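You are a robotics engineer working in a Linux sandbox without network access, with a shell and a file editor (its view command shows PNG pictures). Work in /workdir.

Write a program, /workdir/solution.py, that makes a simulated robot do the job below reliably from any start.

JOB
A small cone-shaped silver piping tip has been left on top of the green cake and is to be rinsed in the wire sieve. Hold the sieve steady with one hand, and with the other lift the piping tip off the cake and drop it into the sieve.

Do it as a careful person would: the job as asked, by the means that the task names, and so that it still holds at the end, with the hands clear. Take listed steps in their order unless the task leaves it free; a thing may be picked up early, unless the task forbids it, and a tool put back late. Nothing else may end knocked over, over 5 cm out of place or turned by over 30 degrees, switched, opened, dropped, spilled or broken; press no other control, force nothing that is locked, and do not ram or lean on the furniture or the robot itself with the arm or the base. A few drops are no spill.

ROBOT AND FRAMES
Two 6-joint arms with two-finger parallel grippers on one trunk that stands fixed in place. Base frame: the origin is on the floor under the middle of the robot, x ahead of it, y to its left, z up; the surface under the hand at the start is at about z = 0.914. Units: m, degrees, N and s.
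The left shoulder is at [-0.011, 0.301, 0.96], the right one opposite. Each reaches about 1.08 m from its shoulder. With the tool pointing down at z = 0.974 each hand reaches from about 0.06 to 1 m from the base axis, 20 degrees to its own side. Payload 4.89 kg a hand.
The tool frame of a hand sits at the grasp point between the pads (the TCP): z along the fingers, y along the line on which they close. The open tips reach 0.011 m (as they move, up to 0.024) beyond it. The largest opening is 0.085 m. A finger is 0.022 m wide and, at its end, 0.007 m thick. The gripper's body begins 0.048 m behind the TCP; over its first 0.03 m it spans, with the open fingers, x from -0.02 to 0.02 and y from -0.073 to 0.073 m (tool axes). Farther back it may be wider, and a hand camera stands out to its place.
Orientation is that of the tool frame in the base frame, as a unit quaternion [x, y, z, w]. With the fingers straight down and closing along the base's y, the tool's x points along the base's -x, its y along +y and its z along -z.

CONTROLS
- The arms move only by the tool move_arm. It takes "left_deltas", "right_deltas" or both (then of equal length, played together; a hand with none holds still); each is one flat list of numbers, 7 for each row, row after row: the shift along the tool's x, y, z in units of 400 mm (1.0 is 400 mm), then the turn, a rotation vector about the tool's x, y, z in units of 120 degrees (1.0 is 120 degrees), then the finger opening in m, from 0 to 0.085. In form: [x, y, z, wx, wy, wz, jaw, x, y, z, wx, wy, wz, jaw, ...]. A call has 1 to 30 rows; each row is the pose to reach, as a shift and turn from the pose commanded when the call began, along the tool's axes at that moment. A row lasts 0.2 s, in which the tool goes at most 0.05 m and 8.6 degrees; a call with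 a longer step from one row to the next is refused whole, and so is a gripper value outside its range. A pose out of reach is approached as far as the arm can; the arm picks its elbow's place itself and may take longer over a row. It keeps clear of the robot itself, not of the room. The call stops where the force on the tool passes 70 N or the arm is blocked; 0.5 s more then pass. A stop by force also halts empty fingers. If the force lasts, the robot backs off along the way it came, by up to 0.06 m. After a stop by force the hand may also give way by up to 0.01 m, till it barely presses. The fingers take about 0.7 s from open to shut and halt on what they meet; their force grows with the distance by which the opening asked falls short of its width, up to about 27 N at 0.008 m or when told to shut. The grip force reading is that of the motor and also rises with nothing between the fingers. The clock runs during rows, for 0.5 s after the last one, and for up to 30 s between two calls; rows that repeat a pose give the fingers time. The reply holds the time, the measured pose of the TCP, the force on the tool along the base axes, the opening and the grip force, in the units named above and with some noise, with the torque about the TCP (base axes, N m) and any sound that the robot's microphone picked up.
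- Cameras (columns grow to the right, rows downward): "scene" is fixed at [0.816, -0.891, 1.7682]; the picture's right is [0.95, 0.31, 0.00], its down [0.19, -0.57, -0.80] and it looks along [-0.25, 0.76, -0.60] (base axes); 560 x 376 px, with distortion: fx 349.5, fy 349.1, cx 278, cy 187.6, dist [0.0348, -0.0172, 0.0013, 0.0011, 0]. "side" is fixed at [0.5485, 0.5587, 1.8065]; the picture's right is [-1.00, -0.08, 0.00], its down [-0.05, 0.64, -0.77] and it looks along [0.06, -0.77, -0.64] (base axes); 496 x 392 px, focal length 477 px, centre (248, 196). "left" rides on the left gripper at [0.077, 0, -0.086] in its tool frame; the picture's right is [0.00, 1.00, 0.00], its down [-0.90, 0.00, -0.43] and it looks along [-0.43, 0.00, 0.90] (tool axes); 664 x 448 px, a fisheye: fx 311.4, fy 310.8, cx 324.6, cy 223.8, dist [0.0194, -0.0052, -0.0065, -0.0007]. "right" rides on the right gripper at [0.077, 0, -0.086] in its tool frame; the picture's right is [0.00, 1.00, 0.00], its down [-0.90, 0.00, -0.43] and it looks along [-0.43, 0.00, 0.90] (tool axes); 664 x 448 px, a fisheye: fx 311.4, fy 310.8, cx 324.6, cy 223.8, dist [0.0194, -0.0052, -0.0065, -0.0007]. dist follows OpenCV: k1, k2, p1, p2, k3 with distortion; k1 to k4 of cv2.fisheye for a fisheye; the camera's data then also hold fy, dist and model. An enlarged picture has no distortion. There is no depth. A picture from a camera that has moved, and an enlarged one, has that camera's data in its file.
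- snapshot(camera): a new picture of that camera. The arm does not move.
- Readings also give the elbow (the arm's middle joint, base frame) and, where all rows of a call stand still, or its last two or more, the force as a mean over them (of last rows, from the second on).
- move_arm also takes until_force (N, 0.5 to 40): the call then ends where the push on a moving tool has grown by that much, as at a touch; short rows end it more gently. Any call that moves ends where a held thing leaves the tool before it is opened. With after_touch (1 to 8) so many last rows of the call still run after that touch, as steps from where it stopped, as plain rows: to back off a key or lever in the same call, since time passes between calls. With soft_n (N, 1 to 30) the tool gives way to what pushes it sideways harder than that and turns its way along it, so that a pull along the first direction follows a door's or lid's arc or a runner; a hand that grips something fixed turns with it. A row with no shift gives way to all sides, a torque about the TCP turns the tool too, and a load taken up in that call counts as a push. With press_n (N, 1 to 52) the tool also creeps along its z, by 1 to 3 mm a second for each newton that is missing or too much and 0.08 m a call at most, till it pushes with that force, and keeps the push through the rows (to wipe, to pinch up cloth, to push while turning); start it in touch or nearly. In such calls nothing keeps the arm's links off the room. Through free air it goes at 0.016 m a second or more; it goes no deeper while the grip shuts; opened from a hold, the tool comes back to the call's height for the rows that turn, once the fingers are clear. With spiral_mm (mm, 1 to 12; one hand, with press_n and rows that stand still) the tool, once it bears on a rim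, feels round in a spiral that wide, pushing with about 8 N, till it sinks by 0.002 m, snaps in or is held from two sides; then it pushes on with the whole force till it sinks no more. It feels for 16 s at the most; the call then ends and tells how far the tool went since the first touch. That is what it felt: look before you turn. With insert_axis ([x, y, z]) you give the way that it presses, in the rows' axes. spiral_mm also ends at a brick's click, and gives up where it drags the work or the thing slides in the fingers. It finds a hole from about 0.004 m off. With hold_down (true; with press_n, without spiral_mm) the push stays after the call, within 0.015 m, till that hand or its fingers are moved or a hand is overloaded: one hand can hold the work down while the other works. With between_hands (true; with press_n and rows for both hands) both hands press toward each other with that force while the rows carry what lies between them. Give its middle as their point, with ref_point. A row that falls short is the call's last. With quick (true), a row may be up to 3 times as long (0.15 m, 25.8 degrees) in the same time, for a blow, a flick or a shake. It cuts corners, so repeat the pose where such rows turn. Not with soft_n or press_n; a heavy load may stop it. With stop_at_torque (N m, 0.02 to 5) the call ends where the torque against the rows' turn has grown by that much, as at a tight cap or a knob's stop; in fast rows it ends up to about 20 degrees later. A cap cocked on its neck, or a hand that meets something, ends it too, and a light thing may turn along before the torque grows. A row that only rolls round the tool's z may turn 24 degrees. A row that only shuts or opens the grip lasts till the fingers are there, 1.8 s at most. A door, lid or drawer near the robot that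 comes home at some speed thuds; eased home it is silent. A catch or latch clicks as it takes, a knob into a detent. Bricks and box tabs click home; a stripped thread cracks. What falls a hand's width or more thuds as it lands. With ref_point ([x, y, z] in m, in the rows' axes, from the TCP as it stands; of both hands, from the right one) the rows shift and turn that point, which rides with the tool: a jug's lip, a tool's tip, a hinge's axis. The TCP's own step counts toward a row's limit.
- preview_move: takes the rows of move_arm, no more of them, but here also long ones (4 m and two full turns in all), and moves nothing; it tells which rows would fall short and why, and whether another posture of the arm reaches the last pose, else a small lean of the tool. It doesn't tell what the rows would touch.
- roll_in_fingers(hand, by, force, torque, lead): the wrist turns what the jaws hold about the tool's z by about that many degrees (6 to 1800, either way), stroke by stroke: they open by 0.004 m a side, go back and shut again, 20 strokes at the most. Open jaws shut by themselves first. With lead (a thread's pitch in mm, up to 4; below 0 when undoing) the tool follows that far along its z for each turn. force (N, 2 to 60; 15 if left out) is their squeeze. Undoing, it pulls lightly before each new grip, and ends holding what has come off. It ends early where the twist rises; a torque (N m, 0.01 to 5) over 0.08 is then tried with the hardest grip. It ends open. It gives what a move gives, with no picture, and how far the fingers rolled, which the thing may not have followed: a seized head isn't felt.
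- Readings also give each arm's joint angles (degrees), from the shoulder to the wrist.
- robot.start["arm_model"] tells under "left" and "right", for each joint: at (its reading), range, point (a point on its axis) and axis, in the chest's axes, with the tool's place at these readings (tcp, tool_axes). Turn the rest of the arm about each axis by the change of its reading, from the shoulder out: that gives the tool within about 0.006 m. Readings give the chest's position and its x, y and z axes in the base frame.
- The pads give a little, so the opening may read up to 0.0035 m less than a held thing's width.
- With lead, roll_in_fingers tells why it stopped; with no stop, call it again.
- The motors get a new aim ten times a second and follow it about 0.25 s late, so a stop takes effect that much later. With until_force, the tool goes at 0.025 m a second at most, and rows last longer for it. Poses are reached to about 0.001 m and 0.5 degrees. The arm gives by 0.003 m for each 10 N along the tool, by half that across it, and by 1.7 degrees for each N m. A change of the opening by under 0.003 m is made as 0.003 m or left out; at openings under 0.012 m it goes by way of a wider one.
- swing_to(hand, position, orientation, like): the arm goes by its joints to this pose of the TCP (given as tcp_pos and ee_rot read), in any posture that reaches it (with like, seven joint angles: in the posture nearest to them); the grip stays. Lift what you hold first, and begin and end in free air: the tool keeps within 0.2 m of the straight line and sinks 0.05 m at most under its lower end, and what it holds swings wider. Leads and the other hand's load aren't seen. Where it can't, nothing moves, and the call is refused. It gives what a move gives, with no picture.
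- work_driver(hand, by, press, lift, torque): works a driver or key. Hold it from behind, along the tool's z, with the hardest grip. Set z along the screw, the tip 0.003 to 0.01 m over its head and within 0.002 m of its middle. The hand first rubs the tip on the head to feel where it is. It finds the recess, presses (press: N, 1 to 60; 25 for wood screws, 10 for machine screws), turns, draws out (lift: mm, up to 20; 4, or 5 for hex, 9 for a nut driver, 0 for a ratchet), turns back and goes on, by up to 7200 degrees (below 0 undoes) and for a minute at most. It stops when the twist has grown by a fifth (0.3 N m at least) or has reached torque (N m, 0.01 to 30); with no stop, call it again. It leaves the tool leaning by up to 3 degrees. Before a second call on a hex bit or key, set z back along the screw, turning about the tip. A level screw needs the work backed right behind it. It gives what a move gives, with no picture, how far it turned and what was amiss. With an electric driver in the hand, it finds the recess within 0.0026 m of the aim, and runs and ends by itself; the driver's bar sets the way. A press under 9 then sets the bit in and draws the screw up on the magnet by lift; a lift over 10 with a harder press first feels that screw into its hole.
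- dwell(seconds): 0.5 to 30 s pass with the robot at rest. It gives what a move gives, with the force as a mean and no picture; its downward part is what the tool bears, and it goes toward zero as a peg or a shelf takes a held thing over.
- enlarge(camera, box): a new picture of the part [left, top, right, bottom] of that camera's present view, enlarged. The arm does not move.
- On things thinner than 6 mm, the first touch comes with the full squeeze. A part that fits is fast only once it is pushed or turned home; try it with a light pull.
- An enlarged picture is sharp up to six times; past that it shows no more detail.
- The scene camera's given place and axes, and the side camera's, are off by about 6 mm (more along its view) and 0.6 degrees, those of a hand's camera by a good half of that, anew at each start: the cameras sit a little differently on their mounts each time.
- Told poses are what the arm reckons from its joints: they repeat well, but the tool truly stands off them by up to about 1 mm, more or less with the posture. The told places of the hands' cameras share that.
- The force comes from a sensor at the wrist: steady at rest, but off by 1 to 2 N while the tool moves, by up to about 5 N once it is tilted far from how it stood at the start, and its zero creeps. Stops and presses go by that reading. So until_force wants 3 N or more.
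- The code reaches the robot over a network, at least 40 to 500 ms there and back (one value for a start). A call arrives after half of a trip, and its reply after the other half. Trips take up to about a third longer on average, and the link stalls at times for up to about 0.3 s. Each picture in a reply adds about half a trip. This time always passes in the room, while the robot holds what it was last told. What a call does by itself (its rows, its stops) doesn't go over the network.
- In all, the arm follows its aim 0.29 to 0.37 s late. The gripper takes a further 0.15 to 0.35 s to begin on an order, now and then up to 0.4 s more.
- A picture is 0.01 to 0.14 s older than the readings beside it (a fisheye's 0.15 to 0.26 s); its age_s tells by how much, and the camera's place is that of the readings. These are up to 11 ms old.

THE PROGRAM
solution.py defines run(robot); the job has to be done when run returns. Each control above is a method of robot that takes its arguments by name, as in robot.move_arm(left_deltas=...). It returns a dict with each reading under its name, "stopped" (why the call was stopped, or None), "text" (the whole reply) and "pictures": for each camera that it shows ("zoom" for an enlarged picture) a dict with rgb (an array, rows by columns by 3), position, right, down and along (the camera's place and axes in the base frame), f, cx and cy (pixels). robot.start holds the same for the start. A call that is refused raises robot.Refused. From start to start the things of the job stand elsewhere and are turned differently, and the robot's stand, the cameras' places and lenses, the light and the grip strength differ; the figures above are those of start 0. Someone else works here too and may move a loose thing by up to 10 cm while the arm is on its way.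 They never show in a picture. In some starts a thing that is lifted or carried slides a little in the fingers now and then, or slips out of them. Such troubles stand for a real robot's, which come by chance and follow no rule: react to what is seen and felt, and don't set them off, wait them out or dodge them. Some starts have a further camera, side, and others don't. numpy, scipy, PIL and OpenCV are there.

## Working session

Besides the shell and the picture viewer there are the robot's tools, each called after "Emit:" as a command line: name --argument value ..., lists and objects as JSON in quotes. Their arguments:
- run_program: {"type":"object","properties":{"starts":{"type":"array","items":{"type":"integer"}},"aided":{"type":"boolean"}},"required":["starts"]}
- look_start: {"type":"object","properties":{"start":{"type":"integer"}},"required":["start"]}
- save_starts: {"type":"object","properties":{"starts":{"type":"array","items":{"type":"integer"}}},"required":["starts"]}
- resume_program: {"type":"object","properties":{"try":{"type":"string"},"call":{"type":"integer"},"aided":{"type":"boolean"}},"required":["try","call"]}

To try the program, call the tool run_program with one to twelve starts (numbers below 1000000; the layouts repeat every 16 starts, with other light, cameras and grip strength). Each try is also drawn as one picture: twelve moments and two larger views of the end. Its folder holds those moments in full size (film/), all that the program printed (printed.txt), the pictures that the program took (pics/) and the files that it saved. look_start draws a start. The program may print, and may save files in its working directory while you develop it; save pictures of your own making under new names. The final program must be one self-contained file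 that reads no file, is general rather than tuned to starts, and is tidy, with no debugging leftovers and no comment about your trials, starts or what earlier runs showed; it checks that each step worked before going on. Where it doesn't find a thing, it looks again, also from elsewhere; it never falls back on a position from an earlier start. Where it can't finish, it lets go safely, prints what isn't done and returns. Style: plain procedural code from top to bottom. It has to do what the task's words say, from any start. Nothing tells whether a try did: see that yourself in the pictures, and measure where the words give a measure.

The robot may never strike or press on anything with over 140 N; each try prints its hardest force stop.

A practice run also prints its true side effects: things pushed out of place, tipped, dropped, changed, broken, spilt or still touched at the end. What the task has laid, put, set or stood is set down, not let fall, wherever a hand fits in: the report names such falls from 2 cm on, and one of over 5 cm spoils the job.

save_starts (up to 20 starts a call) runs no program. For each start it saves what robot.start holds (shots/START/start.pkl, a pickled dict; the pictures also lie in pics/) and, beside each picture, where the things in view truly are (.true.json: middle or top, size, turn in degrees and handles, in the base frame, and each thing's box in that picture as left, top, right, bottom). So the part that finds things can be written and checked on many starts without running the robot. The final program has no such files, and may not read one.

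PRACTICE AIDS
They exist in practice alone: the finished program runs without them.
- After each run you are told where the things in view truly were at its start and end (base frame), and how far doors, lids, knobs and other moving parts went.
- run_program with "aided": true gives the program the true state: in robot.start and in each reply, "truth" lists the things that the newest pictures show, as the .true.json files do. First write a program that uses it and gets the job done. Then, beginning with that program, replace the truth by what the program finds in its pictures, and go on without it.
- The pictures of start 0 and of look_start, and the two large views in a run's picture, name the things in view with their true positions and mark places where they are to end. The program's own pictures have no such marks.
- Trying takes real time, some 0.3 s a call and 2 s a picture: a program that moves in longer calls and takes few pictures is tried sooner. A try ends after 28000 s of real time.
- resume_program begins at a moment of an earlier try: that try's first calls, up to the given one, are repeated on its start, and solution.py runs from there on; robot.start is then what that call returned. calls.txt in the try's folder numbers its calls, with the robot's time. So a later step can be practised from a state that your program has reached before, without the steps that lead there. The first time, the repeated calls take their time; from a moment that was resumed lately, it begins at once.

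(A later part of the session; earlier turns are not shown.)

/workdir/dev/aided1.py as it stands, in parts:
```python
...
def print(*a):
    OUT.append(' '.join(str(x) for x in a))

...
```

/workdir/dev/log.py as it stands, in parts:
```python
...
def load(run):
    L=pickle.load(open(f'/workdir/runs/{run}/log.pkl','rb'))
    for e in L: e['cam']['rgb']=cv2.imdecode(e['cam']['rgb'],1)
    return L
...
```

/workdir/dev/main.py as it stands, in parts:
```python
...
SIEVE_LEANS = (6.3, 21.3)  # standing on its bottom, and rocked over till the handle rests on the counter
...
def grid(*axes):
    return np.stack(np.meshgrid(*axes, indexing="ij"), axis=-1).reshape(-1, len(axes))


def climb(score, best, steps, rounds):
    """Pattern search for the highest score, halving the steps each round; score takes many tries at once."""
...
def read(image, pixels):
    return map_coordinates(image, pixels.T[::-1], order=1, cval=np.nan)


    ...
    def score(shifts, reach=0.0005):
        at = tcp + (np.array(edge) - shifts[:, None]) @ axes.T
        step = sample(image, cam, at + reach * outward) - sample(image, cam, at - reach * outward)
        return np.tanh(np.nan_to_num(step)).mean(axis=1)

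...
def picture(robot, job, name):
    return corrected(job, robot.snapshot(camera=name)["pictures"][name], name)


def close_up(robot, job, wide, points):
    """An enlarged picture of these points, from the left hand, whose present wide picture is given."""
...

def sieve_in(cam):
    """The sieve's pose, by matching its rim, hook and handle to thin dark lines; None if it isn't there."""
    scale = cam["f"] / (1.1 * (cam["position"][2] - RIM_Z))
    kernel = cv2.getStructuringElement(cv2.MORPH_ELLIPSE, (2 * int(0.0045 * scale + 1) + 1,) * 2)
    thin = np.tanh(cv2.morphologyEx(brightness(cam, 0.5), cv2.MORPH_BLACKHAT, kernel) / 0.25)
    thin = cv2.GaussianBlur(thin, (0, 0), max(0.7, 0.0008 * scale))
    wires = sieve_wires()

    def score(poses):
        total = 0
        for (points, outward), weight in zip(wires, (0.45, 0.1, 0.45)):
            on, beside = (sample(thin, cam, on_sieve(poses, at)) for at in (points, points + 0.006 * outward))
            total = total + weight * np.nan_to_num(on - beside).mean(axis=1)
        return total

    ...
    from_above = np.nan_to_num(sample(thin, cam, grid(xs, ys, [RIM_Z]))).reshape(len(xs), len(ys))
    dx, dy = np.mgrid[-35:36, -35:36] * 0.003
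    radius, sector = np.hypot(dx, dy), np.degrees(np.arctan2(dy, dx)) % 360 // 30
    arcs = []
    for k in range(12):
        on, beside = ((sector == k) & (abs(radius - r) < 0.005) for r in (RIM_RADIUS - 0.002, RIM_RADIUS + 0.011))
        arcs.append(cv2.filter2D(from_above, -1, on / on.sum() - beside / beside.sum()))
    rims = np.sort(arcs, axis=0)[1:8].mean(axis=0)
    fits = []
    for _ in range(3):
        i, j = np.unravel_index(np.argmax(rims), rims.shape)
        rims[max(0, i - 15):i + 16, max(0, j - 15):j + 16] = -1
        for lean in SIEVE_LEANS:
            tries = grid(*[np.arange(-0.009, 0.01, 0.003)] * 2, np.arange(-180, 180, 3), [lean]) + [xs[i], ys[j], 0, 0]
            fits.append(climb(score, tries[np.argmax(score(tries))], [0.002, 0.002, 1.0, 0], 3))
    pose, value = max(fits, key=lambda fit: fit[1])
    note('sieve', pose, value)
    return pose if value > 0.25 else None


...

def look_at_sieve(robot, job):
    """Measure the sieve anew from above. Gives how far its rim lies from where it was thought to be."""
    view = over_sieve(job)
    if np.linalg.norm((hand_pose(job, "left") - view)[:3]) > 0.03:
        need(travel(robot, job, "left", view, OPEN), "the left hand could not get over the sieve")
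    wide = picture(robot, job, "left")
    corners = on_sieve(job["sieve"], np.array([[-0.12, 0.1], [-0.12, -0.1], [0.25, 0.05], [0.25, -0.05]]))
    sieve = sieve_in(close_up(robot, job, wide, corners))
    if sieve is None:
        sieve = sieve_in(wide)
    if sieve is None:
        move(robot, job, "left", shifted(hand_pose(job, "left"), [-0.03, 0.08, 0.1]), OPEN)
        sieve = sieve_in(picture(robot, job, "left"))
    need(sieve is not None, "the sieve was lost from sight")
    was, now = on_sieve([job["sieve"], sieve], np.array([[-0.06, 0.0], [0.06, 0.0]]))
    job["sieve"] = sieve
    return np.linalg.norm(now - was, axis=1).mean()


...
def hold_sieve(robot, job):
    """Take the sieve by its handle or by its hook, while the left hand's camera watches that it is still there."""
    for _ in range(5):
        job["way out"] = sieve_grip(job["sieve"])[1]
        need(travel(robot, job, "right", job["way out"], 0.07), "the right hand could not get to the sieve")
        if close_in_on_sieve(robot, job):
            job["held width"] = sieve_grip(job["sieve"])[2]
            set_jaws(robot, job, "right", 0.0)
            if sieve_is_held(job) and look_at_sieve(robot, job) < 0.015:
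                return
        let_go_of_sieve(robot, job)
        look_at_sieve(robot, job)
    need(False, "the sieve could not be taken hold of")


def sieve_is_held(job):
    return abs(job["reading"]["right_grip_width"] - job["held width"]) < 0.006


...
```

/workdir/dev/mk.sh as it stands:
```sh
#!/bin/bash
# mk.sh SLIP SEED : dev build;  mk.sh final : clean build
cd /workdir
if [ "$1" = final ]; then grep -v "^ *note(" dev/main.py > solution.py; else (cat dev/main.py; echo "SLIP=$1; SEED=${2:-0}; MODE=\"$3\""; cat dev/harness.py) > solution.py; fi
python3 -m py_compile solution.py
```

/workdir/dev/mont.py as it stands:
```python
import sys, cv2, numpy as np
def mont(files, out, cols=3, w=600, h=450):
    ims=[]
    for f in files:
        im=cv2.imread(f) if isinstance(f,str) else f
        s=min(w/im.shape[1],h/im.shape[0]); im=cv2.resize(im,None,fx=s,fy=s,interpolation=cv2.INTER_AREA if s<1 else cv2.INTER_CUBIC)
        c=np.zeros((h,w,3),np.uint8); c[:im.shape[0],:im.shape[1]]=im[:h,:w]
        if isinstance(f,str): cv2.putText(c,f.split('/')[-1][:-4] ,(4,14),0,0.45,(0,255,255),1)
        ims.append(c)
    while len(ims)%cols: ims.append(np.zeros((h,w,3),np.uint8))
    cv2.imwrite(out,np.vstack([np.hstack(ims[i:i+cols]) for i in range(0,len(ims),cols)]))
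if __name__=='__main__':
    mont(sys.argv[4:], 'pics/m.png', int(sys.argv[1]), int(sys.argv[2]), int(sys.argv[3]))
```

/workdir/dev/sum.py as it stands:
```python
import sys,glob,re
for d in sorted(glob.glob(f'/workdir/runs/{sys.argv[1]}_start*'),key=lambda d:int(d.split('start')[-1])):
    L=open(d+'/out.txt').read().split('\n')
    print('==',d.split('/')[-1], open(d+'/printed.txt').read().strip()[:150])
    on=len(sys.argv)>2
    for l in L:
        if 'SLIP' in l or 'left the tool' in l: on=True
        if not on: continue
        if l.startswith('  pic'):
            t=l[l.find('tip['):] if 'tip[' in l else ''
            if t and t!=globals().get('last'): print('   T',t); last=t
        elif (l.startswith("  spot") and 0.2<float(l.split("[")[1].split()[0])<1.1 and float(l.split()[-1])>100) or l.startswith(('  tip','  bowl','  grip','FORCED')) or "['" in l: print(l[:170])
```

```bash
cd /workdir && python3 dev/sum.py 014 all | awk '/== 014_start16/,/== 014_start17/' ; echo; python3 dev/sum.py 014 all | awk '/== 014_start22/,/== 014_start23/'; echo; for d in runs/014_start*; do echo $d $(grep -h "  bowl" $d/out.txt | awk '{print $2}' | tr '\n' ' ') $(grep -h "  drop" $d/out.txt); done
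```

```text
== 014_start16 Done: the piping tip lies in the sieve.
   T tip[0.819, 0.083, 1.218]y45.0t0
  tip [0.8137 0.0839 1.197] None 0.739
  grip [0.8115 0.0839 1.226 0 45] 0.055
  tip [0.8157 0.0831 1.197] None 0.6053
  grip [0.8135 0.0831 1.226 0 45] 0.055
  tip [0.8157 0.0831 1.197] None 0.4542 [0.8167 0.0826 1.197] -172.5 0.3057
   T tip[0.483, -0.278, 0.929]y17.0t91
  bowl 1360
   T tip[0.484, -0.278, 0.929]y18.0t91
  bowl 1307
== 014_start17 Done: the piping tip lies in the sieve.

== 014_start22 Done: the piping tip lies in the sieve.
   T tip[0.832, 0.178, 1.218]y93.0t0
  tip [0.8314 0.1791 1.197] None 0.6604
  grip [0.8292 0.1791 1.226 0 45] 0.055
   T tip[0.854, 0.116, 1.218]y82.0t0
  tip [0.7931 0.163 1.197] None 0.06714 [0.8101 0.1554 1.197] 138.5 0.05193
  tip [0.8525 0.1175 1.197] None 0.6681
  grip [0.8503 0.1175 1.226 0 45] 0.055
  tip [0.852 0.1165 1.197] None 0.5985
  grip [0.8498 0.1165 1.226 0 45] 0.055
  tip [0.8515 0.1167 1.197] None 0.5421 [0.8505 0.1159 1.197] -171 0.3003
   T tip[0.531, -0.094, 0.939]y-27.0t18
  bowl 612
  bowl 648
== 014_start23 Done: the piping tip lies in the sieve.

runs/014_start16 1360 1307 drop [0.4781 -0.2595 0.96 -70 78] 0.01019
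runs/014_start17 774.1 813.2 drop [0.4535 -0.0924 0.96 -56.5 78] 0.01019
runs/014_start18 1233 1212 drop [0.4952 -0.2341 0.96 -49.25 78] 0.01042
runs/014_start19 1149 1134 drop [0.5251 0.0064 0.96 -56.75 78] 0.01637
runs/014_start20 863.5 871.9 drop [0.4416 -0.2849 0.96 -48 78] 0.01618
runs/014_start21 1015 1228 drop [0.467 -0.1885 0.96 -64.75 78] 0.01626
runs/014_start22 612 648 drop [0.5328 -0.114 0.96 -66.5 78] 0.01643
runs/014_start23 1072 1304 drop [0.5099 -0.0885 0.96 -70.25 78] 0.0162
runs/014_start24 1387 1429 drop [0.4644 0.029 0.96 -68.25 78] 0.01016
runs/014_start25 1172 1142 drop [0.5384 -0.19 0.96 -61.75 78] 0.01614
runs/014_start26 846.3 862.2 drop [0.5139 -0.2225 0.96 -67.25 78] 0.01646
runs/014_start27 1203 1316 drop [0.5742 -0.0535 0.96 -67 78] 0.01026
```

```bash
cd /workdir && grep -v "^  pic" runs/014_start16/out.txt | cut -c1-200 | head -60; grep "^  pic" runs/014_start16/out.txt | cut -c1-200 | head -30
```

```text
  sieve [0.4815 -0.2545 -95.5 6.3] 0.5203
4.7 l find_cake [0.4867, 0.053, 1.4181] w0.0852 
  cake [0.8799 0.1032 0] 0.8666
  travel right [0.4601 -0.4763 1.062 84.5 45] 0.02 0 0.02
9.4 r <genexpr> [0.4601, -0.476, 1.0611] w0.0703 
  travel left [0.4922 -0.1953 1.177 -5.5 90] 0.02 0 0.02
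12.7 l <genexpr> [0.4928, -0.1946, 1.1758] w0.0852 
  sieve [0.48 -0.2495 -95 6.3] 0.6021
18.0 r close_in_on_sieve [0.4624, -0.454, 1.0335] w0.0703 
  sieve [0.48 -0.2495 -95 6.3] 0.6027
23.4 r close_in_on_sieve [0.4631, -0.4367, 1.0059] w0.0703 
  sieve [0.48 -0.2495 -95 6.3] 0.59
28.6 r close_in_on_sieve [0.4652, -0.4217, 0.9816] w0.0703 
  sieve [0.4795 -0.2495 -95 6.3] 0.5712
34.6 r hold_sieve [0.4653, -0.4218, 0.9816] w0.026 
  sieve [0.4825 -0.2515 -38.5 6.3] 0.3269
40.1 r let_go_of_sieve [0.4652, -0.4217, 0.9816] w0.0703 
42.2 r let_go_of_sieve [0.46, -0.4759, 1.0613] w0.0703 
  travel left [0.4387 -0.2102 1.177 51.5 90] 0.02 0 0.02
45.3 l <genexpr> [0.4386, -0.2103, 1.1777] w0.0852 
  sieve [0.4815 -0.251 -95.5 6.3] 0.6834
  travel right [0.4601 -0.4728 1.062 84.5 45] 0.02 0 0.02
49.6 r <genexpr> [0.4605, -0.4727, 1.062] w0.0703 
  travel left [0.4922 -0.1918 1.177 -5.5 90] 0.02 0 0.02
52.8 l <genexpr> [0.4922, -0.1917, 1.1761] w0.0852 
  sieve [0.479 -0.25 -94.75 6.3] 0.609
58.6 r close_in_on_sieve [0.4617, -0.4552, 1.0337] w0.0703 
  sieve [0.479 -0.25 -94.75 6.3] 0.6025
65.0 r close_in_on_sieve [0.4634, -0.4369, 1.0048] w0.0703 
  sieve [0.4805 -0.25 -95.25 6.3] 0.5904
71.4 r close_in_on_sieve [0.4643, -0.422, 0.9823] w0.0703 
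  sieve [0.4795 -0.25 -95 6.3] 0.5642
77.0 r hold_sieve [0.4643, -0.422, 0.9823] w0.026 
  sieve [0.479 -0.2495 -95 6.3] 0.4349
  travel left [0.5799 0.1032 1.37 0 68] 0.02 0 0.02
84.0 l <genexpr> [0.5796, 0.1034, 1.3705] w0.0852 
  cake [0.8796 0.1034 0] 0.8837
  travel left [0.5796 0.1034 1.371 0.1341 68.32] 0.02 0 0.02
86.8 l <genexpr> [0.5796, 0.1033, 1.3705] w0.0852 
  tip [0.8137 0.0839 1.197] None 0.739
  grip [0.8115 0.0839 1.226 0 45] 0.055
  travel left [0.7584 0.0839 1.279 0 45] 0.02 0 0.02
90.4 l <genexpr> [0.7583, 0.084, 1.2785] w0.0852 
  tip [0.8157 0.0831 1.197] None 0.6053
  grip [0.8135 0.0831 1.226 0 45] 0.055
93.6 l pick_tip [0.7582, 0.084, 1.2785] w0.0552 
95.3 l pick_tip [0.7824, 0.0836, 1.2576] w0.0552 
  tip [0.8157 0.0831 1.197] None 0.4542 [0.8167 0.0826 1.197] -172.5 0.3057
101.8 l pick_tip [0.8131, 0.0829, 1.225] w0.0552 
103.9 l pick_tip [0.813, 0.0829, 1.225] w0.0228 
105.8 l pick_tip [0.8009, 0.0829, 1.2468] w0.0228 
107.7 l pick_tip [0.7123, 0.084, 1.2452] w0.0228 
  drop [0.4781 -0.2595 0.96 -70 78] 0.01019
  travel left [0.4781 -0.2595 1.07 -70 78] 0.02 0 0.02
112.2 l <genexpr> [0.477, -0.259, 1.0683] w0.0228 
114.3 l drop_in_sieve [0.4784, -0.2593, 0.9856] w0.0228 
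116.6 l drop_in_sieve [0.4785, -0.2596, 0.9601] w0.0228 
118.5 l drop_in_sieve [0.4785, -0.2596, 0.9602] w0.0451 
120.8 l drop_in_sieve [0.4774, -0.2591, 1.0696] w0.0451 
  travel left [0.4922 -0.1917 1.176 -5.502 89.88] 0.02 0 0.02
  pic 0 right:run/run/find_sieve eve[0.476, -0.314, 0.96]y-95.0t0 tip[0.819, 0.083, 1.218]y45.0t0
  pic 1 left:run/run/find_cake eve[0.476, -0.314, 0.96]y-95.0t0 tip[0.819, 0.083, 1.218]y45.0t0
  pic 2 left:hold_sieve/close_in_on_sieve/look_at_sieve eve[0.476, -0.314, 0.96]y-95.0t0 tip[0.819, 0.083, 1.218]y45.0t0
  pic 3 zoom:hold_sieve/close_in_on_sieve/look_at_sieve eve[0.476, -0.314, 0.96]y-95.0t0 tip[0.819, 0.083, 1.218]y45.0t0
  pic 4 left:hold_sieve/close_in_on_sieve/look_at_sieve eve[0.476, -0.314, 0.96]y-95.0t0 tip[0.819, 0.083, 1.218]y45.0t0
  pic 5 zoom:hold_sieve/close_in_on_sieve/look_at_sieve eve[0.476, -0.314, 0.96]y-95.0t0 tip[0.819, 0.083, 1.218]y45.0t0
  pic 6 left:hold_sieve/close_in_on_sieve/look_at_sieve eve[0.476, -0.314, 0.96]y-95.0t0 tip[0.819, 0.083, 1.218]y45.0t0
  pic 7 zoom:hold_sieve/close_in_on_sieve/look_at_sieve eve[0.476, -0.314, 0.96]y-95.0t0 tip[0.819, 0.083, 1.218]y45.0t0
  pic 8 left:hold_sieve/close_in_on_sieve/look_at_sieve eve[0.476, -0.314, 0.96]y-95.0t0 tip[0.819, 0.083, 1.218]y45.0t0
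  pic 9 zoom:hold_sieve/close_in_on_sieve/look_at_sieve eve[0.476, -0.314, 0.96]y-95.0t0 tip[0.819, 0.083, 1.218]y45.0t0
  pic 10 left:run/hold_sieve/look_at_sieve eve[0.475, -0.314, 0.96]y-95.0t0 tip[0.819, 0.083, 1.218]y45.0t0
  pic 11 zoom:run/hold_sieve/look_at_sieve eve[0.475, -0.314, 0.96]y-95.0t0 tip[0.819, 0.083, 1.218]y45.0t0
  pic 12 left:run/hold_sieve/look_at_sieve eve[0.476, -0.314, 0.96]y-95.0t0 tip[0.819, 0.083, 1.218]y45.0t0
  pic 13 zoom:run/hold_sieve/look_at_sieve eve[0.476, -0.314, 0.96]y-95.0t0 tip[0.819, 0.083, 1.218]y45.0t0
  pic 14 left:hold_sieve/close_in_on_sieve/look_at_sieve eve[0.476, -0.314, 0.96]y-95.0t0 tip[0.819, 0.083, 1.218]y45.0t0
  pic 15 zoom:hold_sieve/close_in_on_sieve/look_at_sieve eve[0.476, -0.314, 0.96]y-95.0t0 tip[0.819, 0.083, 1.218]y45.0t0
  pic 16 left:hold_sieve/close_in_on_sieve/look_at_sieve eve[0.476, -0.314, 0.96]y-95.0t0 tip[0.819, 0.083, 1.218]y45.0t0
  pic 17 zoom:hold_sieve/close_in_on_sieve/look_at_sieve eve[0.476, -0.314, 0.96]y-95.0t0 tip[0.819, 0.083, 1.218]y45.0t0
  pic 18 left:hold_sieve/close_in_on_sieve/look_at_sieve eve[0.476, -0.314, 0.96]y-95.0t0 tip[0.819, 0.083, 1.218]y45.0t0
  pic 19 zoom:hold_sieve/close_in_on_sieve/look_at_sieve eve[0.476, -0.314, 0.96]y-95.0t0 tip[0.819, 0.083, 1.218]y45.0t0
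  pic 20 left:hold_sieve/close_in_on_sieve/look_at_sieve eve[0.476, -0.314, 0.96]y-95.0t0 tip[0.819, 0.083, 1.218]y45.0t0
  pic 21 zoom:hold_sieve/close_in_on_sieve/look_at_sieve eve[0.476, -0.314, 0.96]y-95.0t0 tip[0.819, 0.083, 1.218]y45.0t0
  pic 22 left:run/hold_sieve/look_at_sieve eve[0.475, -0.314, 0.96]y-96.0t0 tip[0.819, 0.083, 1.218]y45.0t0
  pic 23 zoom:run/hold_sieve/look_at_sieve eve[0.475, -0.314, 0.96]y-96.0t0 tip[0.819, 0.083, 1.218]y45.0t0
  pic 24 left:run/run/note_surroundings eve[0.475, -0.314, 0.96]y-96.0t0 tip[0.819, 0.083, 1.218]y45.0t0
  pic 25 zoom:run/note_surroundings/bowl_picture eve[0.475, -0.314, 0.96]y-96.0t0 tip[0.819, 0.083, 1.218]y45.0t0
  pic 26 scene:run/run/note_surroundings eve[0.475, -0.314, 0.96]y-96.0t0 tip[0.819, 0.083, 1.218]y45.0t0
  pic 27 left:run/run/note_surroundings eve[0.475, -0.314, 0.96]y-96.0t0 tip[0.819, 0.083, 1.218]y45.0t0
  pic 28 side:run/run/note_surroundings eve[0.475, -0.314, 0.96]y-96.0t0 tip[0.819, 0.083, 1.218]y45.0t0
  pic 29 left:bring_tip_to_sieve/find_tip_on_cake/tip_on_cake eve[0.475, -0.314, 0.96]y-96.0t0 tip[0.819, 0.083, 1.218]y45.0t0
```

```bash
cd /workdir && cat dev/log.py; python3 dev/log.py runs/014_start16 3 600 420 9 10 11 21 22 23
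```

```text
import sys, pickle, cv2, numpy as np
sys.path.insert(0,'/workdir/dev')
from mont import mont
def load(run):
    L=pickle.load(open(f'/workdir/runs/{run}/log.pkl','rb'))
    for e in L: e['cam']['rgb']=cv2.imdecode(e['cam']['rgb'],1)
    return L
if __name__=='__main__':
    L=load(sys.argv[1]); tags=sys.argv[5:]; ims=[]
    for i,e in enumerate(L):
        if not tags or e['tag'] in tags or str(i) in tags:
            im=e['cam']['rgb'][:,:,::-1].copy(); cv2.putText(im,f"{i} {e['tag']}",(5,25),0,0.8,(0,255,255),2); ims.append(im)
    mont(ims,'/workdir/pics/m.png',int(sys.argv[2]),int(sys.argv[3]),int(sys.argv[4]))Traceback (most recent call last):
  File "/workdir/dev/log.py", line 9, in <module>
    L=load(sys.argv[1]); tags=sys.argv[5:]; ims=[]
  File "/workdir/dev/log.py", line 5, in load
    L=pickle.load(open(f'/workdir/runs/{run}/log.pkl','rb'))
                  ~~~~^^^^^^^^^^^^^^^^^^^^^^^^^^^^^^^^^^^^^
FileNotFoundError: [Errno 2] No such file or directory: '/workdir/runs/runs/014_start16/log.pkl'
```

View /workdir/pics/m.png

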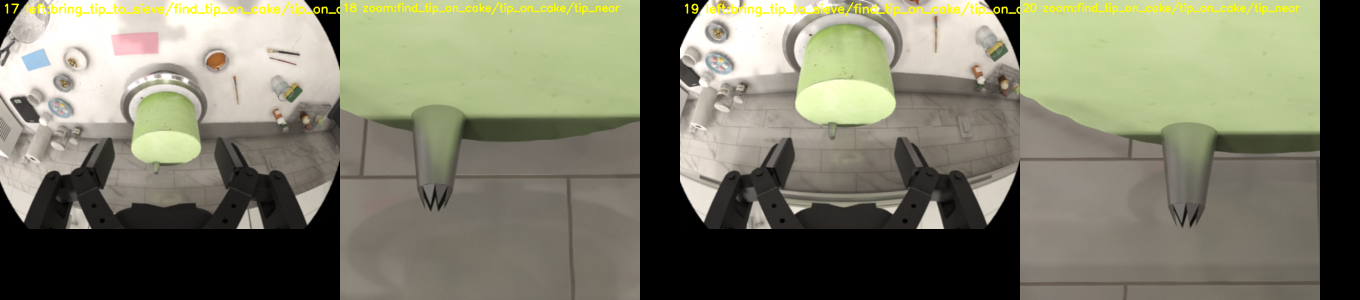

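```bash
cd /workdir && python3 dev/log.py 014_start16 3 600 420 9 10 11 21 22 23
```

```text
(no output)
```

View /workdir/pics/m.png

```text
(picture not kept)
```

```bash
cd /workdir && python3 - <<'E'
p='dev/main.py'
s=open(p).read()
def rep(a,b):
    global s
    assert s.count(a)==1,(a,s.count(a))
    s=s.replace(a,b)
rep('''def sieve_in(cam):
    """The sieve's pose, by matching its rim, hook and handle to thin dark lines; None if it isn't there."""''',
'''def sieve_in(cam, held_at=None):
    """The sieve's pose, by matching its rim, hook and handle to thin dark lines; None if it isn't there.

    Fingers hide the end that they hold, so a held sieve keeps the heading and the lean of the pose held_at.
    """''')
rep('''    fits = []
    for _ in range(3):
        i, j''','''    turns, leans = (np.arange(-180, 180, 3), SIEVE_LEANS) if held_at is None else (held_at[2:3], held_at[3:])
    fits = []
    for _ in range(3):
        i, j''')
rep('''        for lean in SIEVE_LEANS:
            tries = grid(*[np.arange(-0.009, 0.01, 0.003)] * 2, np.arange(-180, 180, 3), [lean]) + [xs[i], ys[j], 0, 0]
            fits.append(climb(score, tries[np.argmax(score(tries))], [0.002, 0.002, 1.0, 0], 3))
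''','''        for lean in leans:
            tries = grid(*[np.arange(-0.009, 0.01, 0.003)] * 2, turns, [lean]) + [xs[i], ys[j], 0, 0]
            fits.append(climb(score, tries[np.argmax(score(tries))], [0.002, 0.002, held_at is None, 0], 3))
''')
rep('''def look_at_sieve(robot, job):''','''def look_at_sieve(robot, job, held_at=None):''')
rep('''sieve_in(close_up(robot, job, wide, corners))''','''sieve_in(close_up(robot, job, wide, corners), held_at)''')
rep('''sieve = sieve_in(wide)''','''sieve = sieve_in(wide, held_at)''')
rep('''sieve = sieve_in(picture(robot, job, "left"))''','''sieve = sieve_in(picture(robot, job, "left"), held_at)''')
rep('''if sieve_is_held(job) and look_at_sieve(robot, job) < 0.015:''','''if sieve_is_held(job) and look_at_sieve(robot, job, held_at=job["sieve"]) < 0.015:''')
open(p,'w').write(s)
E
cat > dev/t16.py <<'E'
import sys,glob,re,os
sys.path.insert(0,'/workdir/dev')
import numpy as np
import main as M
from log import load
vals=[]
M.note=lambda *a: vals.append(a)
for d in sorted(glob.glob('/workdir/runs/01[34]_start*')):
    L=load(os.path.basename(d))
    st=None
    for i,e in enumerate(L):
        if e['tag']=='zoom:run/hold_sieve/look_at_sieve' and e['read']['right_grip_width']<0.05:
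            c0=dict(L[i-2]['cam'],position=np.array(L[i-2]['cam']['position'])); c=dict(e['cam'],position=np.array(e['cam']['position']))
            p=M.sieve_in(c0); q=M.sieve_in(c,p)
            print(os.path.basename(d),i,np.round(p,4),np.round(q,4),round(vals[-1][-1],3))
E
python3 dev/t16.py; dev/mk.sh None
```

```text
013_start0 11 [  0.4795  -0.2725 -97.      21.3   ] [  0.4775  -0.272  -97.      21.3   ] 0.335
013_start13 11 [ 0.4785 -0.201  99.5     6.3   ] [ 0.478 -0.201 99.5    6.3  ] 0.368
013_start3 11 [5.265e-01 1.750e-02 9.975e+01 2.130e+01] [5.265e-01 1.750e-02 9.975e+01 2.130e+01] 0.413
013_start8 11 [ 4.705e-01  2.050e-02 -9.400e+01  2.130e+01] [ 4.71e-01  2.10e-02 -9.40e+01  2.13e+01] 0.358
014_start16 11 [  0.4835  -0.2515 -95.25     6.3   ] [  0.4835  -0.2515 -95.25     6.3   ] 0.435
014_start16 23 [  0.4835  -0.2515 -95.25     6.3   ] [  0.483  -0.251 -95.25    6.3  ] 0.433
014_start17 11 [  0.451  -0.084 -81.      6.3  ] [  0.4495  -0.084  -81.       6.3   ] 0.374
014_start18 11 [  0.4905  -0.225  -80.       6.3   ] [  0.491  -0.223 -80.      6.3  ] 0.355
014_start19 11 [ 5.275e-01 -2.500e-03  9.825e+01  6.300e+00] [ 5.280e-01 -2.500e-03  9.825e+01  6.300e+00] 0.603
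014_start20 11 [  0.446   -0.2955 106.5      6.3   ] [  0.446   -0.2955 106.5      6.3   ] 0.427
014_start21 11 [ 0.4645 -0.202  90.      6.3   ] [ 0.4645 -0.202  90.      6.3   ] 0.403
014_start22 11 [ 0.534 -0.123 88.     6.3  ] [ 0.5345 -0.123  88.      6.3   ] 0.544
014_start23 11 [ 0.5095 -0.0975 85.25    6.3   ] [ 0.5105 -0.0975 85.25    6.3   ] 0.555
014_start24 11 [ 4.655e-01  3.650e-02 -9.275e+01  6.300e+00] [ 4.650e-01  3.700e-02 -9.275e+01  6.300e+00] 0.417
014_start25 11 [ 0.5405 -0.193  92.75    6.3   ] [ 0.5405 -0.193  92.75    6.3   ] 0.396
014_start26 11 [ 0.51 -0.23 86.75  6.3 ] [ 0.51 -0.23 86.75  6.3 ] 0.393
014_start27 11 [ 5.795e-01 -4.550e-02 -9.175e+01  6.300e+00] [ 5.785e-01 -4.500e-02 -9.175e+01  6.300e+00] 0.478
```

Emit:
run_program --starts '[28,29,30,31,32,33,34,35,36,37,38,39]' --aided true

```text
start 28: the program ran to its end; ended at 101 s after 55 calls; force stops 0; side effects: none; picture: runs/015_start28/film.png
truly, at the start (base frame, m): sieve middle [0.496, -0.201, 0.96], turned 100.0 degrees; large star piping tip middle [0.849, 0.14, 1.218], turned 44.0 degrees
truly, at the end (base frame, m): sieve middle [0.496, -0.201, 0.96], turned 100.0 degrees; large star piping tip middle [0.507, -0.261, 0.928], turned 26.0 degrees; blue icing smoother middle [0.685, -0.459, 0.915], turned -87.0 degrees; small gold pearl middle [0.705, -0.264, 0.922], turned -90.0 degrees; small gold pearl middle [0.718, -0.269, 0.922], turned -90.0 degrees; small gold pearl middle [0.708, -0.252, 0.922], turned -90.0 degrees; small gold pearl middle [0.727, -0.27, 0.922], turned -90.0 degrees; small gold pearl middle [0.734, -0.267, 0.922], turned -90.0 degrees; small gold pearl middle [0.729, -0.26, 0.922], turned -90.0 degrees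; white pearl dish middle [0.715, -0.24, 0.924], turned -90.0 degrees; small gold pearl middle [0.726, -0.24, 0.922], turned -90.0 degrees; large gold pearl middle [0.802, -0.351, 0.925], turned -90.0 degrees; large gold pearl middle [0.813, -0.343, 0.925], turned -90.0 degrees; large gold pearl middle [0.811, -0.327, 0.925], turned -90.0 degrees; grey pearl dish middle [0.815, -0.345, 0.924], turned -90.0 degrees; large gold pearl middle [0.821, -0.355, 0.925], turned -90.0 degrees
truly, parts that move: turntable platter turns from 0 (shut) to 360 (open) degrees: 0 at the start, 0 to 0 on the way, 0 at the end
Done: the piping tip lies in the sieve.

start 29: the program ran to its end; ended at 82 s after 55 calls; force stops 0; side effects: none; picture: runs/015_start29/film.png
truly, at the start (base frame, m): sieve middle [0.484, -0.159, 0.96], turned 98.0 degrees; large star piping tip middle [0.815, 0.15, 1.218], turned 12.0 degrees
truly, at the end (base frame, m): sieve middle [0.485, -0.159, 0.96], turned 98.0 degrees; large star piping tip middle [0.519, -0.213, 0.927], turned -162.0 degrees; blue icing smoother middle [0.685, -0.409, 0.915], turned -87.0 degrees; small gold pearl middle [0.708, -0.202, 0.922], turned -90.0 degrees; small gold pearl middle [0.734, -0.217, 0.922], turned -90.0 degrees; white pearl dish middle [0.715, -0.19, 0.924], turned -90.0 degrees; small gold pearl middle [0.726, -0.19, 0.922], turned -90.0 degrees; large gold pearl middle [0.802, -0.301, 0.925], turned -90.0 degrees; large gold pearl middle [0.813, -0.293, 0.925], turned -90.0 degrees; large gold pearl middle [0.812, -0.277, 0.925], turned -90.0 degrees; grey pearl dish middle [0.815, -0.295, 0.924], turned -90.0 degrees; large gold pearl middle [0.821, -0.305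, 0.925], turned -90.0 degrees; large gold pearl middle [0.827, -0.287, 0.925], turned -90.0 degrees; large gold pearl middle [0.825, -0.273, 0.925], turned -90.0 degrees; large gold pearl middle [0.835, -0.299, 0.925], turned -90.0 degrees; pink icing comb middle [0.68, 0.05, 0.915], turned -90.0 degrees
truly, parts that move: turntable platter turns from 0 (shut) to 360 (open) degrees: 0 at the start, 0 to 0.1 on the way, 0.1 at the end
Done: the piping tip lies in the sieve.

start 30: the program ran to its end; ended at 82 s after 55 calls; force stops 0; side effects: none; picture: runs/015_start30/film.png
truly, at the start (base frame, m): sieve middle [0.504, -0.222, 0.96], turned 98.0 degrees; large star piping tip middle [0.846, 0.165, 1.218], turned 126.0 degrees
truly, at the end (base frame, m): sieve middle [0.504, -0.222, 0.96], turned 98.0 degrees; large star piping tip middle [0.522, -0.281, 0.928], turned 17.0 degrees; blue icing smoother middle [0.685, -0.459, 0.915], turned -87.0 degrees; white pearl dish middle [0.715, -0.24, 0.924], turned -90.0 degrees; large gold pearl middle [0.802, -0.351, 0.925], turned -90.0 degrees; large gold pearl middle [0.813, -0.343, 0.925], turned -90.0 degrees; grey pearl dish middle [0.815, -0.345, 0.924], turned -90.0 degrees; large gold pearl middle [0.811, -0.327, 0.925], turned -90.0 degrees; large gold pearl middle [0.821, -0.355, 0.925], turned -90.0 degrees; large gold pearl middle [0.827, -0.337, 0.925], turned -90.0 degrees; large gold pearl middle [0.825, -0.323, 0.925], turned -90.0 degrees; large gold pearl middle [0.835, -0.349, 0.925], turned -90.0 degrees; ramekin middle [0.875, -0.56, 0.937], turned -90.0 degrees; pink icing comb middle [0.68, 0.0, 0.915], turned -90.0 degrees
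truly, parts that move: turntable platter turns from 0 (shut) to 360 (open) degrees: 0 at the start, 0 to 0 on the way, 0 at the end
Done: the piping tip lies in the sieve.

start 31: the program ran to its end; ended at 90 s after 55 calls; force stops 0; side effects: none; picture: runs/015_start31/film.png
truly, at the start (base frame, m): sieve middle [0.456, 0.065, 0.96], turned -87.0 degrees; large star piping tip middle [0.865, 0.17, 1.218], turned -111.0 degrees
truly, at the end (base frame, m): sieve middle [0.453, 0.065, 0.96], turned -88.0 degrees; large star piping tip middle [0.447, 0.102, 0.929], turned -164.0 degrees; pink icing comb middle [0.68, 0.05, 0.915], turned -90.0 degrees; white pearl dish middle [0.715, -0.19, 0.924], turned -90.0 degrees; small paint bowl middle [0.728, 0.329, 0.937], turned -90.0 degrees; blue icing smoother middle [0.685, -0.409, 0.915], turned -87.0 degrees; large gold pearl middle [0.812, -0.277, 0.925], turned -90.0 degrees; large gold pearl middle [0.802, -0.301, 0.925], turned -90.0 degrees; large gold pearl middle [0.813, -0.293, 0.925], turned -90.0 degrees; grey pearl dish middle [0.815, -0.295, 0.924], turned -90.0 degrees; green cake middle [0.885, 0.153, 1.122], turned -90.0 degrees
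truly, parts that move: turntable platter turns from 0 (shut) to 360 (open) degrees: 0 at the start, 0 to 0 on the way, -0 at the end; wooden paint brush bristles turns from 0 (shut) to 55 (open) degrees: 0.3 at the start, 0.3 to 0.3 on the way, 0.3 at the end
Done: the piping tip lies in the sieve.

start 32: the program ran to its end; ended at 126 s after 77 calls; force stops 0; side effects: none; picture: runs/015_start32/film.png
truly, at the start (base frame, m): sieve middle [0.476, -0.314, 0.96], turned -95.0 degrees; large star piping tip middle [0.819, 0.083, 1.218], turned 45.0 degrees
truly, at the end (base frame, m): sieve middle [0.476, -0.314, 0.96], turned -95.0 degrees; large star piping tip middle [0.475, -0.252, 0.939], turned -23.0 degrees; blue icing smoother middle [0.685, -0.459, 0.915], turned -87.0 degrees; white pearl dish middle [0.715, -0.24, 0.924], turned -90.0 degrees; pink icing comb middle [0.68, 0.0, 0.915], turned -90.0 degrees; large gold pearl middle [0.802, -0.351, 0.925], turned -90.0 degrees; large gold pearl middle [0.813, -0.343, 0.925], turned -90.0 degrees; grey pearl dish middle [0.815, -0.345, 0.924], turned -90.0 degrees; large gold pearl middle [0.821, -0.355, 0.925], turned -90.0 degrees; large gold pearl middle [0.811, -0.327, 0.925], turned -90.0 degrees; large gold pearl middle [0.827, -0.337, 0.925], turned -90.0 degrees; large gold pearl middle [0.835, -0.349, 0.925], turned -90.0 degrees; large gold pearl middle [0.825, -0.323, 0.925], turned -90.0 degrees; ramekin middle [0.875, -0.56, 0.937], turned -90.0 degrees
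truly, parts that move: turntable platter turns from 0 (shut) to 360 (open) degrees: 0 at the start, 0 to 0 on the way, 0 at the end; wooden paint brush bristles turns from 0 (shut) to 55 (open) degrees: 0.3 at the start, 0.3 to 0.3 on the way, 0.3 at the end
Done: the piping tip lies in the sieve.

start 33: the program ran to its end; ended at 116 s after 76 calls; force stops 0; side effects: none; picture: runs/015_start33/film.png
truly, at the start (base frame, m): sieve middle [0.464, -0.146, 0.96], turned -81.0 degrees; large star piping tip middle [0.859, 0.109, 1.218], turned -2.0 degrees
truly, at the end (base frame, m): sieve middle [0.464, -0.146, 0.96], turned -81.0 degrees; large star piping tip middle [0.465, -0.112, 0.93], turned -141.0 degrees; blue icing smoother middle [0.685, -0.409, 0.915], turned -87.0 degrees; small gold pearl middle [0.705, -0.214, 0.922], turned -90.0 degrees; small gold pearl middle [0.71, -0.222, 0.922], turned -90.0 degrees; small gold pearl middle [0.708, -0.202, 0.922], turned -90.0 degrees; small gold pearl middle [0.712, -0.209, 0.922], turned -90.0 degrees; small gold pearl middle [0.718, -0.219, 0.922], turned -90.0 degrees; small gold pearl middle [0.716, -0.202, 0.922], turned -90.0 degrees; small gold pearl middle [0.721, -0.211, 0.922], turned -90.0 degrees; small gold pearl middle [0.727, -0.22, 0.922], turned -90.0 degrees; small gold pearl middle [0.716, -0.193, 0.922], turned -90.0 degrees; white pearl dish middle [0.715, -0.19, 0.924], turned -90.0 degrees; small gold pearl middle [0.725, -0.203, 0.922], turned -90.0 degrees; small gold pearl middle [0.729, -0.21, 0.922], turned -90.0 degrees; small gold pearl middle [0.734, -0.217, 0.922], turned -90.0 degrees
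truly, parts that move: turntable platter turns from 0 (shut) to 360 (open) degrees: 0 at the start, 0 to 0.1 on the way, 0.1 at the end
Done: the piping tip lies in the sieve.

start 34: the program ran to its end; ended at 79 s after 55 calls; force stops 0; side effects: none; picture: runs/015_start34/film.png
truly, at the start (base frame, m): sieve middle [0.502, -0.286, 0.96], turned -80.0 degrees; large star piping tip middle [0.832, 0.174, 1.218], turned 126.0 degrees
truly, at the end (base frame, m): sieve middle [0.502, -0.286, 0.96], turned -80.0 degrees; large star piping tip middle [0.5, -0.247, 0.929], turned 37.0 degrees; blue icing smoother middle [0.685, -0.409, 0.915], turned -87.0 degrees; large gold pearl middle [0.802, -0.301, 0.925], turned -90.0 degrees; white pearl dish middle [0.715, -0.19, 0.924], turned -90.0 degrees; large gold pearl middle [0.813, -0.293, 0.925], turned -90.0 degrees; large gold pearl middle [0.821, -0.305, 0.925], turned -90.0 degrees; grey pearl dish middle [0.815, -0.295, 0.924], turned -90.0 degrees; large gold pearl middle [0.812, -0.277, 0.925], turned -90.0 degrees; large gold pearl middle [0.827, -0.287, 0.925], turned -90.0 degrees; large gold pearl middle [0.835, -0.299, 0.925], turned -90.0 degrees; large gold pearl middle [0.825, -0.273, 0.925], turned -90.0 degrees; ramekin middle [0.875, -0.51, 0.937], turned -90.0 degrees; pink icing comb middle [0.68, 0.05, 0.915], turned -90.0 degrees; pink sugar flower middle [0.938, -0.406, 0.922], turned -57.0 degrees
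truly, parts that move: turntable platter turns from 0 (shut) to 360 (open) degrees: 0 at the start, -0.1 to 0 on the way, -0.1 at the end
Done: the piping tip lies in the sieve.

start 35: the program ran to its end; ended at 78 s after 55 calls; force stops 0; side effects: none; picture: runs/015_start35/film.png
truly, at the start (base frame, m): sieve middle [0.518, 0.057, 0.96], turned 98.0 degrees; large star piping tip middle [0.84, 0.102, 1.218], turned 94.0 degrees
truly, at the end (base frame, m): sieve middle [0.518, 0.057, 0.96], turned 98.0 degrees; large star piping tip middle [0.535, -0.003, 0.928], turned 18.0 degrees; small gold pearl middle [0.708, -0.202, 0.922], turned -90.0 degrees; small gold pearl middle [0.705, -0.214, 0.922], turned -90.0 degrees; small gold pearl middle [0.712, -0.209, 0.922], turned -90.0 degrees; small gold pearl middle [0.716, -0.193, 0.922], turned -90.0 degrees; small gold pearl middle [0.71, -0.222, 0.922], turned -90.0 degrees; white pearl dish middle [0.715, -0.19, 0.924], turned -90.0 degrees; small gold pearl middle [0.716, -0.202, 0.922], turned -90.0 degrees; small gold pearl middle [0.718, -0.219, 0.922], turned -90.0 degrees; small gold pearl middle [0.721, -0.211, 0.922], turned -90.0 degrees; small gold pearl middle [0.726, -0.19, 0.922], turned -90.0 degrees; small gold pearl middle [0.725, -0.203, 0.922], turned -90.0 degrees; small gold pearl middle [0.731, -0.197, 0.922], turned -90.0 degrees; small gold pearl middle [0.729, -0.21, 0.922], turned -90.0 degrees; small gold pearl middle [0.727, -0.22, 0.922], turned -90.0 degrees
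truly, parts that move: turntable platter turns from 0 (shut) to 360 (open) degrees: 0 at the start, 0 to 0 on the way, -0 at the end
Done: the piping tip lies in the sieve.

start 36: the program ran to its end; ended at 93 s after 55 calls; force stops 0; side effects: none; picture: runs/015_start36/film.png
truly, at the start (base frame, m): sieve middle [0.426, -0.234, 0.96], turned 106.0 degrees; large star piping tip middle [0.765, 0.161, 1.218], turned -115.0 degrees
truly, at the end (base frame, m): sieve middle [0.426, -0.234, 0.96], turned 106.0 degrees; large star piping tip middle [0.451, -0.291, 0.928], turned -148.0 degrees; blue icing smoother middle [0.635, -0.409, 0.915], turned -87.0 degrees; large gold pearl middle [0.752, -0.301, 0.925], turned -90.0 degrees; white pearl dish middle [0.665, -0.19, 0.924], turned -90.0 degrees; large gold pearl middle [0.763, -0.293, 0.925], turned -90.0 degrees; large gold pearl middle [0.771, -0.305, 0.925], turned -90.0 degrees; grey pearl dish middle [0.765, -0.295, 0.924], turned -90.0 degrees; large gold pearl middle [0.762, -0.277, 0.925], turned -90.0 degrees; large gold pearl middle [0.777, -0.287, 0.925], turned -90.0 degrees; large gold pearl middle [0.785, -0.299, 0.925], turned -90.0 degrees; large gold pearl middle [0.775, -0.273, 0.925], turned -90.0 degrees; ramekin middle [0.825, -0.51, 0.937], turned -90.0 degrees; pink icing comb middle [0.63, 0.05, 0.915], turned -90.0 degrees
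truly, parts that move: turntable platter turns from 0 (shut) to 360 (open) degrees: 0 at the start, 0 to 0 on the way, -0 at the end
Done: the piping tip lies in the sieve.

start 37: the program ran to its end; ended at 132 s after 79 calls; force stops 0; side effects: none; picture: runs/015_start37/film.png
truly, at the start (base frame, m): sieve middle [0.469, -0.136, 0.96], turned 89.0 degrees; large star piping tip middle [0.815, 0.08, 1.218], turned 19.0 degrees
truly, at the end (base frame, m): sieve middle [0.474, -0.028, 0.953], turned 89.0 degrees; large star piping tip middle [0.815, 0.08, 1.218], turned 19.0 degrees; small gold pearl middle [0.655, -0.264, 0.922], turned -90.0 degrees; small gold pearl middle [0.658, -0.252, 0.922], turned -90.0 degrees; small gold pearl middle [0.66, -0.272, 0.922], turned -90.0 degrees; small gold pearl middle [0.662, -0.259, 0.922], turned -90.0 degrees; small gold pearl middle [0.666, -0.243, 0.922], turned -90.0 degrees; small gold pearl middle [0.666, -0.252, 0.922], turned -90.0 degrees; white pearl dish middle [0.665, -0.24, 0.924], turned -90.0 degrees; small gold pearl middle [0.668, -0.269, 0.922], turned -90.0 degrees; small gold pearl middle [0.671, -0.261, 0.922], turned -90.0 degrees; small gold pearl middle [0.675, -0.253, 0.922], turned -90.0 degrees; small gold pearl middle [0.676, -0.24, 0.922], turned -90.0 degrees; small gold pearl middle [0.677, -0.27, 0.922], turned -90.0 degrees; small gold pearl middle [0.679, -0.26, 0.922], turned -90.0 degrees; small gold pearl middle [0.681, -0.247, 0.922], turned -90.0 degrees
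Not done: the piping tip is not known to be in the sieve, because the sieve could not be taken hold of.

start 38: the program ran to its end; ended at 88 s after 55 calls; force stops 0; side effects: none; picture: runs/015_start38/film.png
truly, at the start (base frame, m): sieve middle [0.533, -0.063, 0.96], turned 87.0 degrees; large star piping tip middle [0.832, 0.178, 1.218], turned 93.0 degrees
truly, at the end (base frame, m): sieve middle [0.533, -0.062, 0.96], turned 87.0 degrees; large star piping tip middle [0.525, -0.098, 0.939], turned 28.0 degrees; small gold pearl middle [0.705, -0.214, 0.922], turned -90.0 degrees; small gold pearl middle [0.71, -0.222, 0.922], turned -90.0 degrees; small gold pearl middle [0.708, -0.202, 0.922], turned -90.0 degrees; small gold pearl middle [0.712, -0.209, 0.922], turned -90.0 degrees; blue icing smoother middle [0.685, -0.409, 0.915], turned -87.0 degrees; small gold pearl middle [0.718, -0.219, 0.922], turned -90.0 degrees; small gold pearl middle [0.716, -0.202, 0.922], turned -90.0 degrees; small gold pearl middle [0.721, -0.211, 0.922], turned -90.0 degrees; small gold pearl middle [0.727, -0.22, 0.922], turned -90.0 degrees; small gold pearl middle [0.716, -0.193, 0.922], turned -90.0 degrees; white pearl dish middle [0.715, -0.19, 0.924], turned -90.0 degrees; small gold pearl middle [0.725, -0.203, 0.922], turned -90.0 degrees; small gold pearl middle [0.729, -0.21, 0.922], turned -90.0 degrees; small gold pearl middle [0.734, -0.217, 0.922], turned -90.0 degrees
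truly, parts that move: turntable platter turns from 0 (shut) to 360 (open) degrees: 0 at the start, 0 to 0.1 on the way, 0.1 at the end
Done: the piping tip lies in the sieve.

start 39: the program ran to its end; ended at 90 s after 55 calls; force stops 0; side effects: none; picture: runs/015_start39/film.png
truly, at the start (base frame, m): sieve middle [0.516, -0.037, 0.96], turned 86.0 degrees; large star piping tip middle [0.823, 0.151, 1.218], turned -95.0 degrees
truly, at the end (base frame, m): sieve middle [0.516, -0.037, 0.96], turned 86.0 degrees; large star piping tip middle [0.535, -0.091, 0.927], turned 14.0 degrees; blue icing smoother middle [0.685, -0.359, 0.915], turned -87.0 degrees; small gold pearl middle [0.705, -0.164, 0.922], turned -90.0 degrees; small gold pearl middle [0.708, -0.152, 0.922], turned -90.0 degrees; small gold pearl middle [0.718, -0.169, 0.922], turned -90.0 degrees; small gold pearl middle [0.721, -0.161, 0.922], turned -90.0 degrees; small gold pearl middle [0.727, -0.17, 0.922], turned -90.0 degrees; white pearl dish middle [0.715, -0.14, 0.924], turned -90.0 degrees; small gold pearl middle [0.729, -0.16, 0.922], turned -90.0 degrees; small gold pearl middle [0.734, -0.167, 0.922], turned -90.0 degrees; small gold pearl middle [0.726, -0.14, 0.922], turned -90.0 degrees; pink icing comb middle [0.68, 0.1, 0.915], turned -90.0 degrees; large gold pearl middle [0.802, -0.251, 0.925], turned -90.0 degrees; large gold pearl middle [0.812, -0.227, 0.925], turned -90.0 degrees; large gold pearl middle [0.813, -0.243, 0.925], turned -90.0 degrees
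truly, parts that move: turntable platter turns from 0 (shut) to 360 (open) degrees: 0 at the start, -0.1 to 0 on the way, -0.1 at the end
Done: the piping tip lies in the sieve.
```

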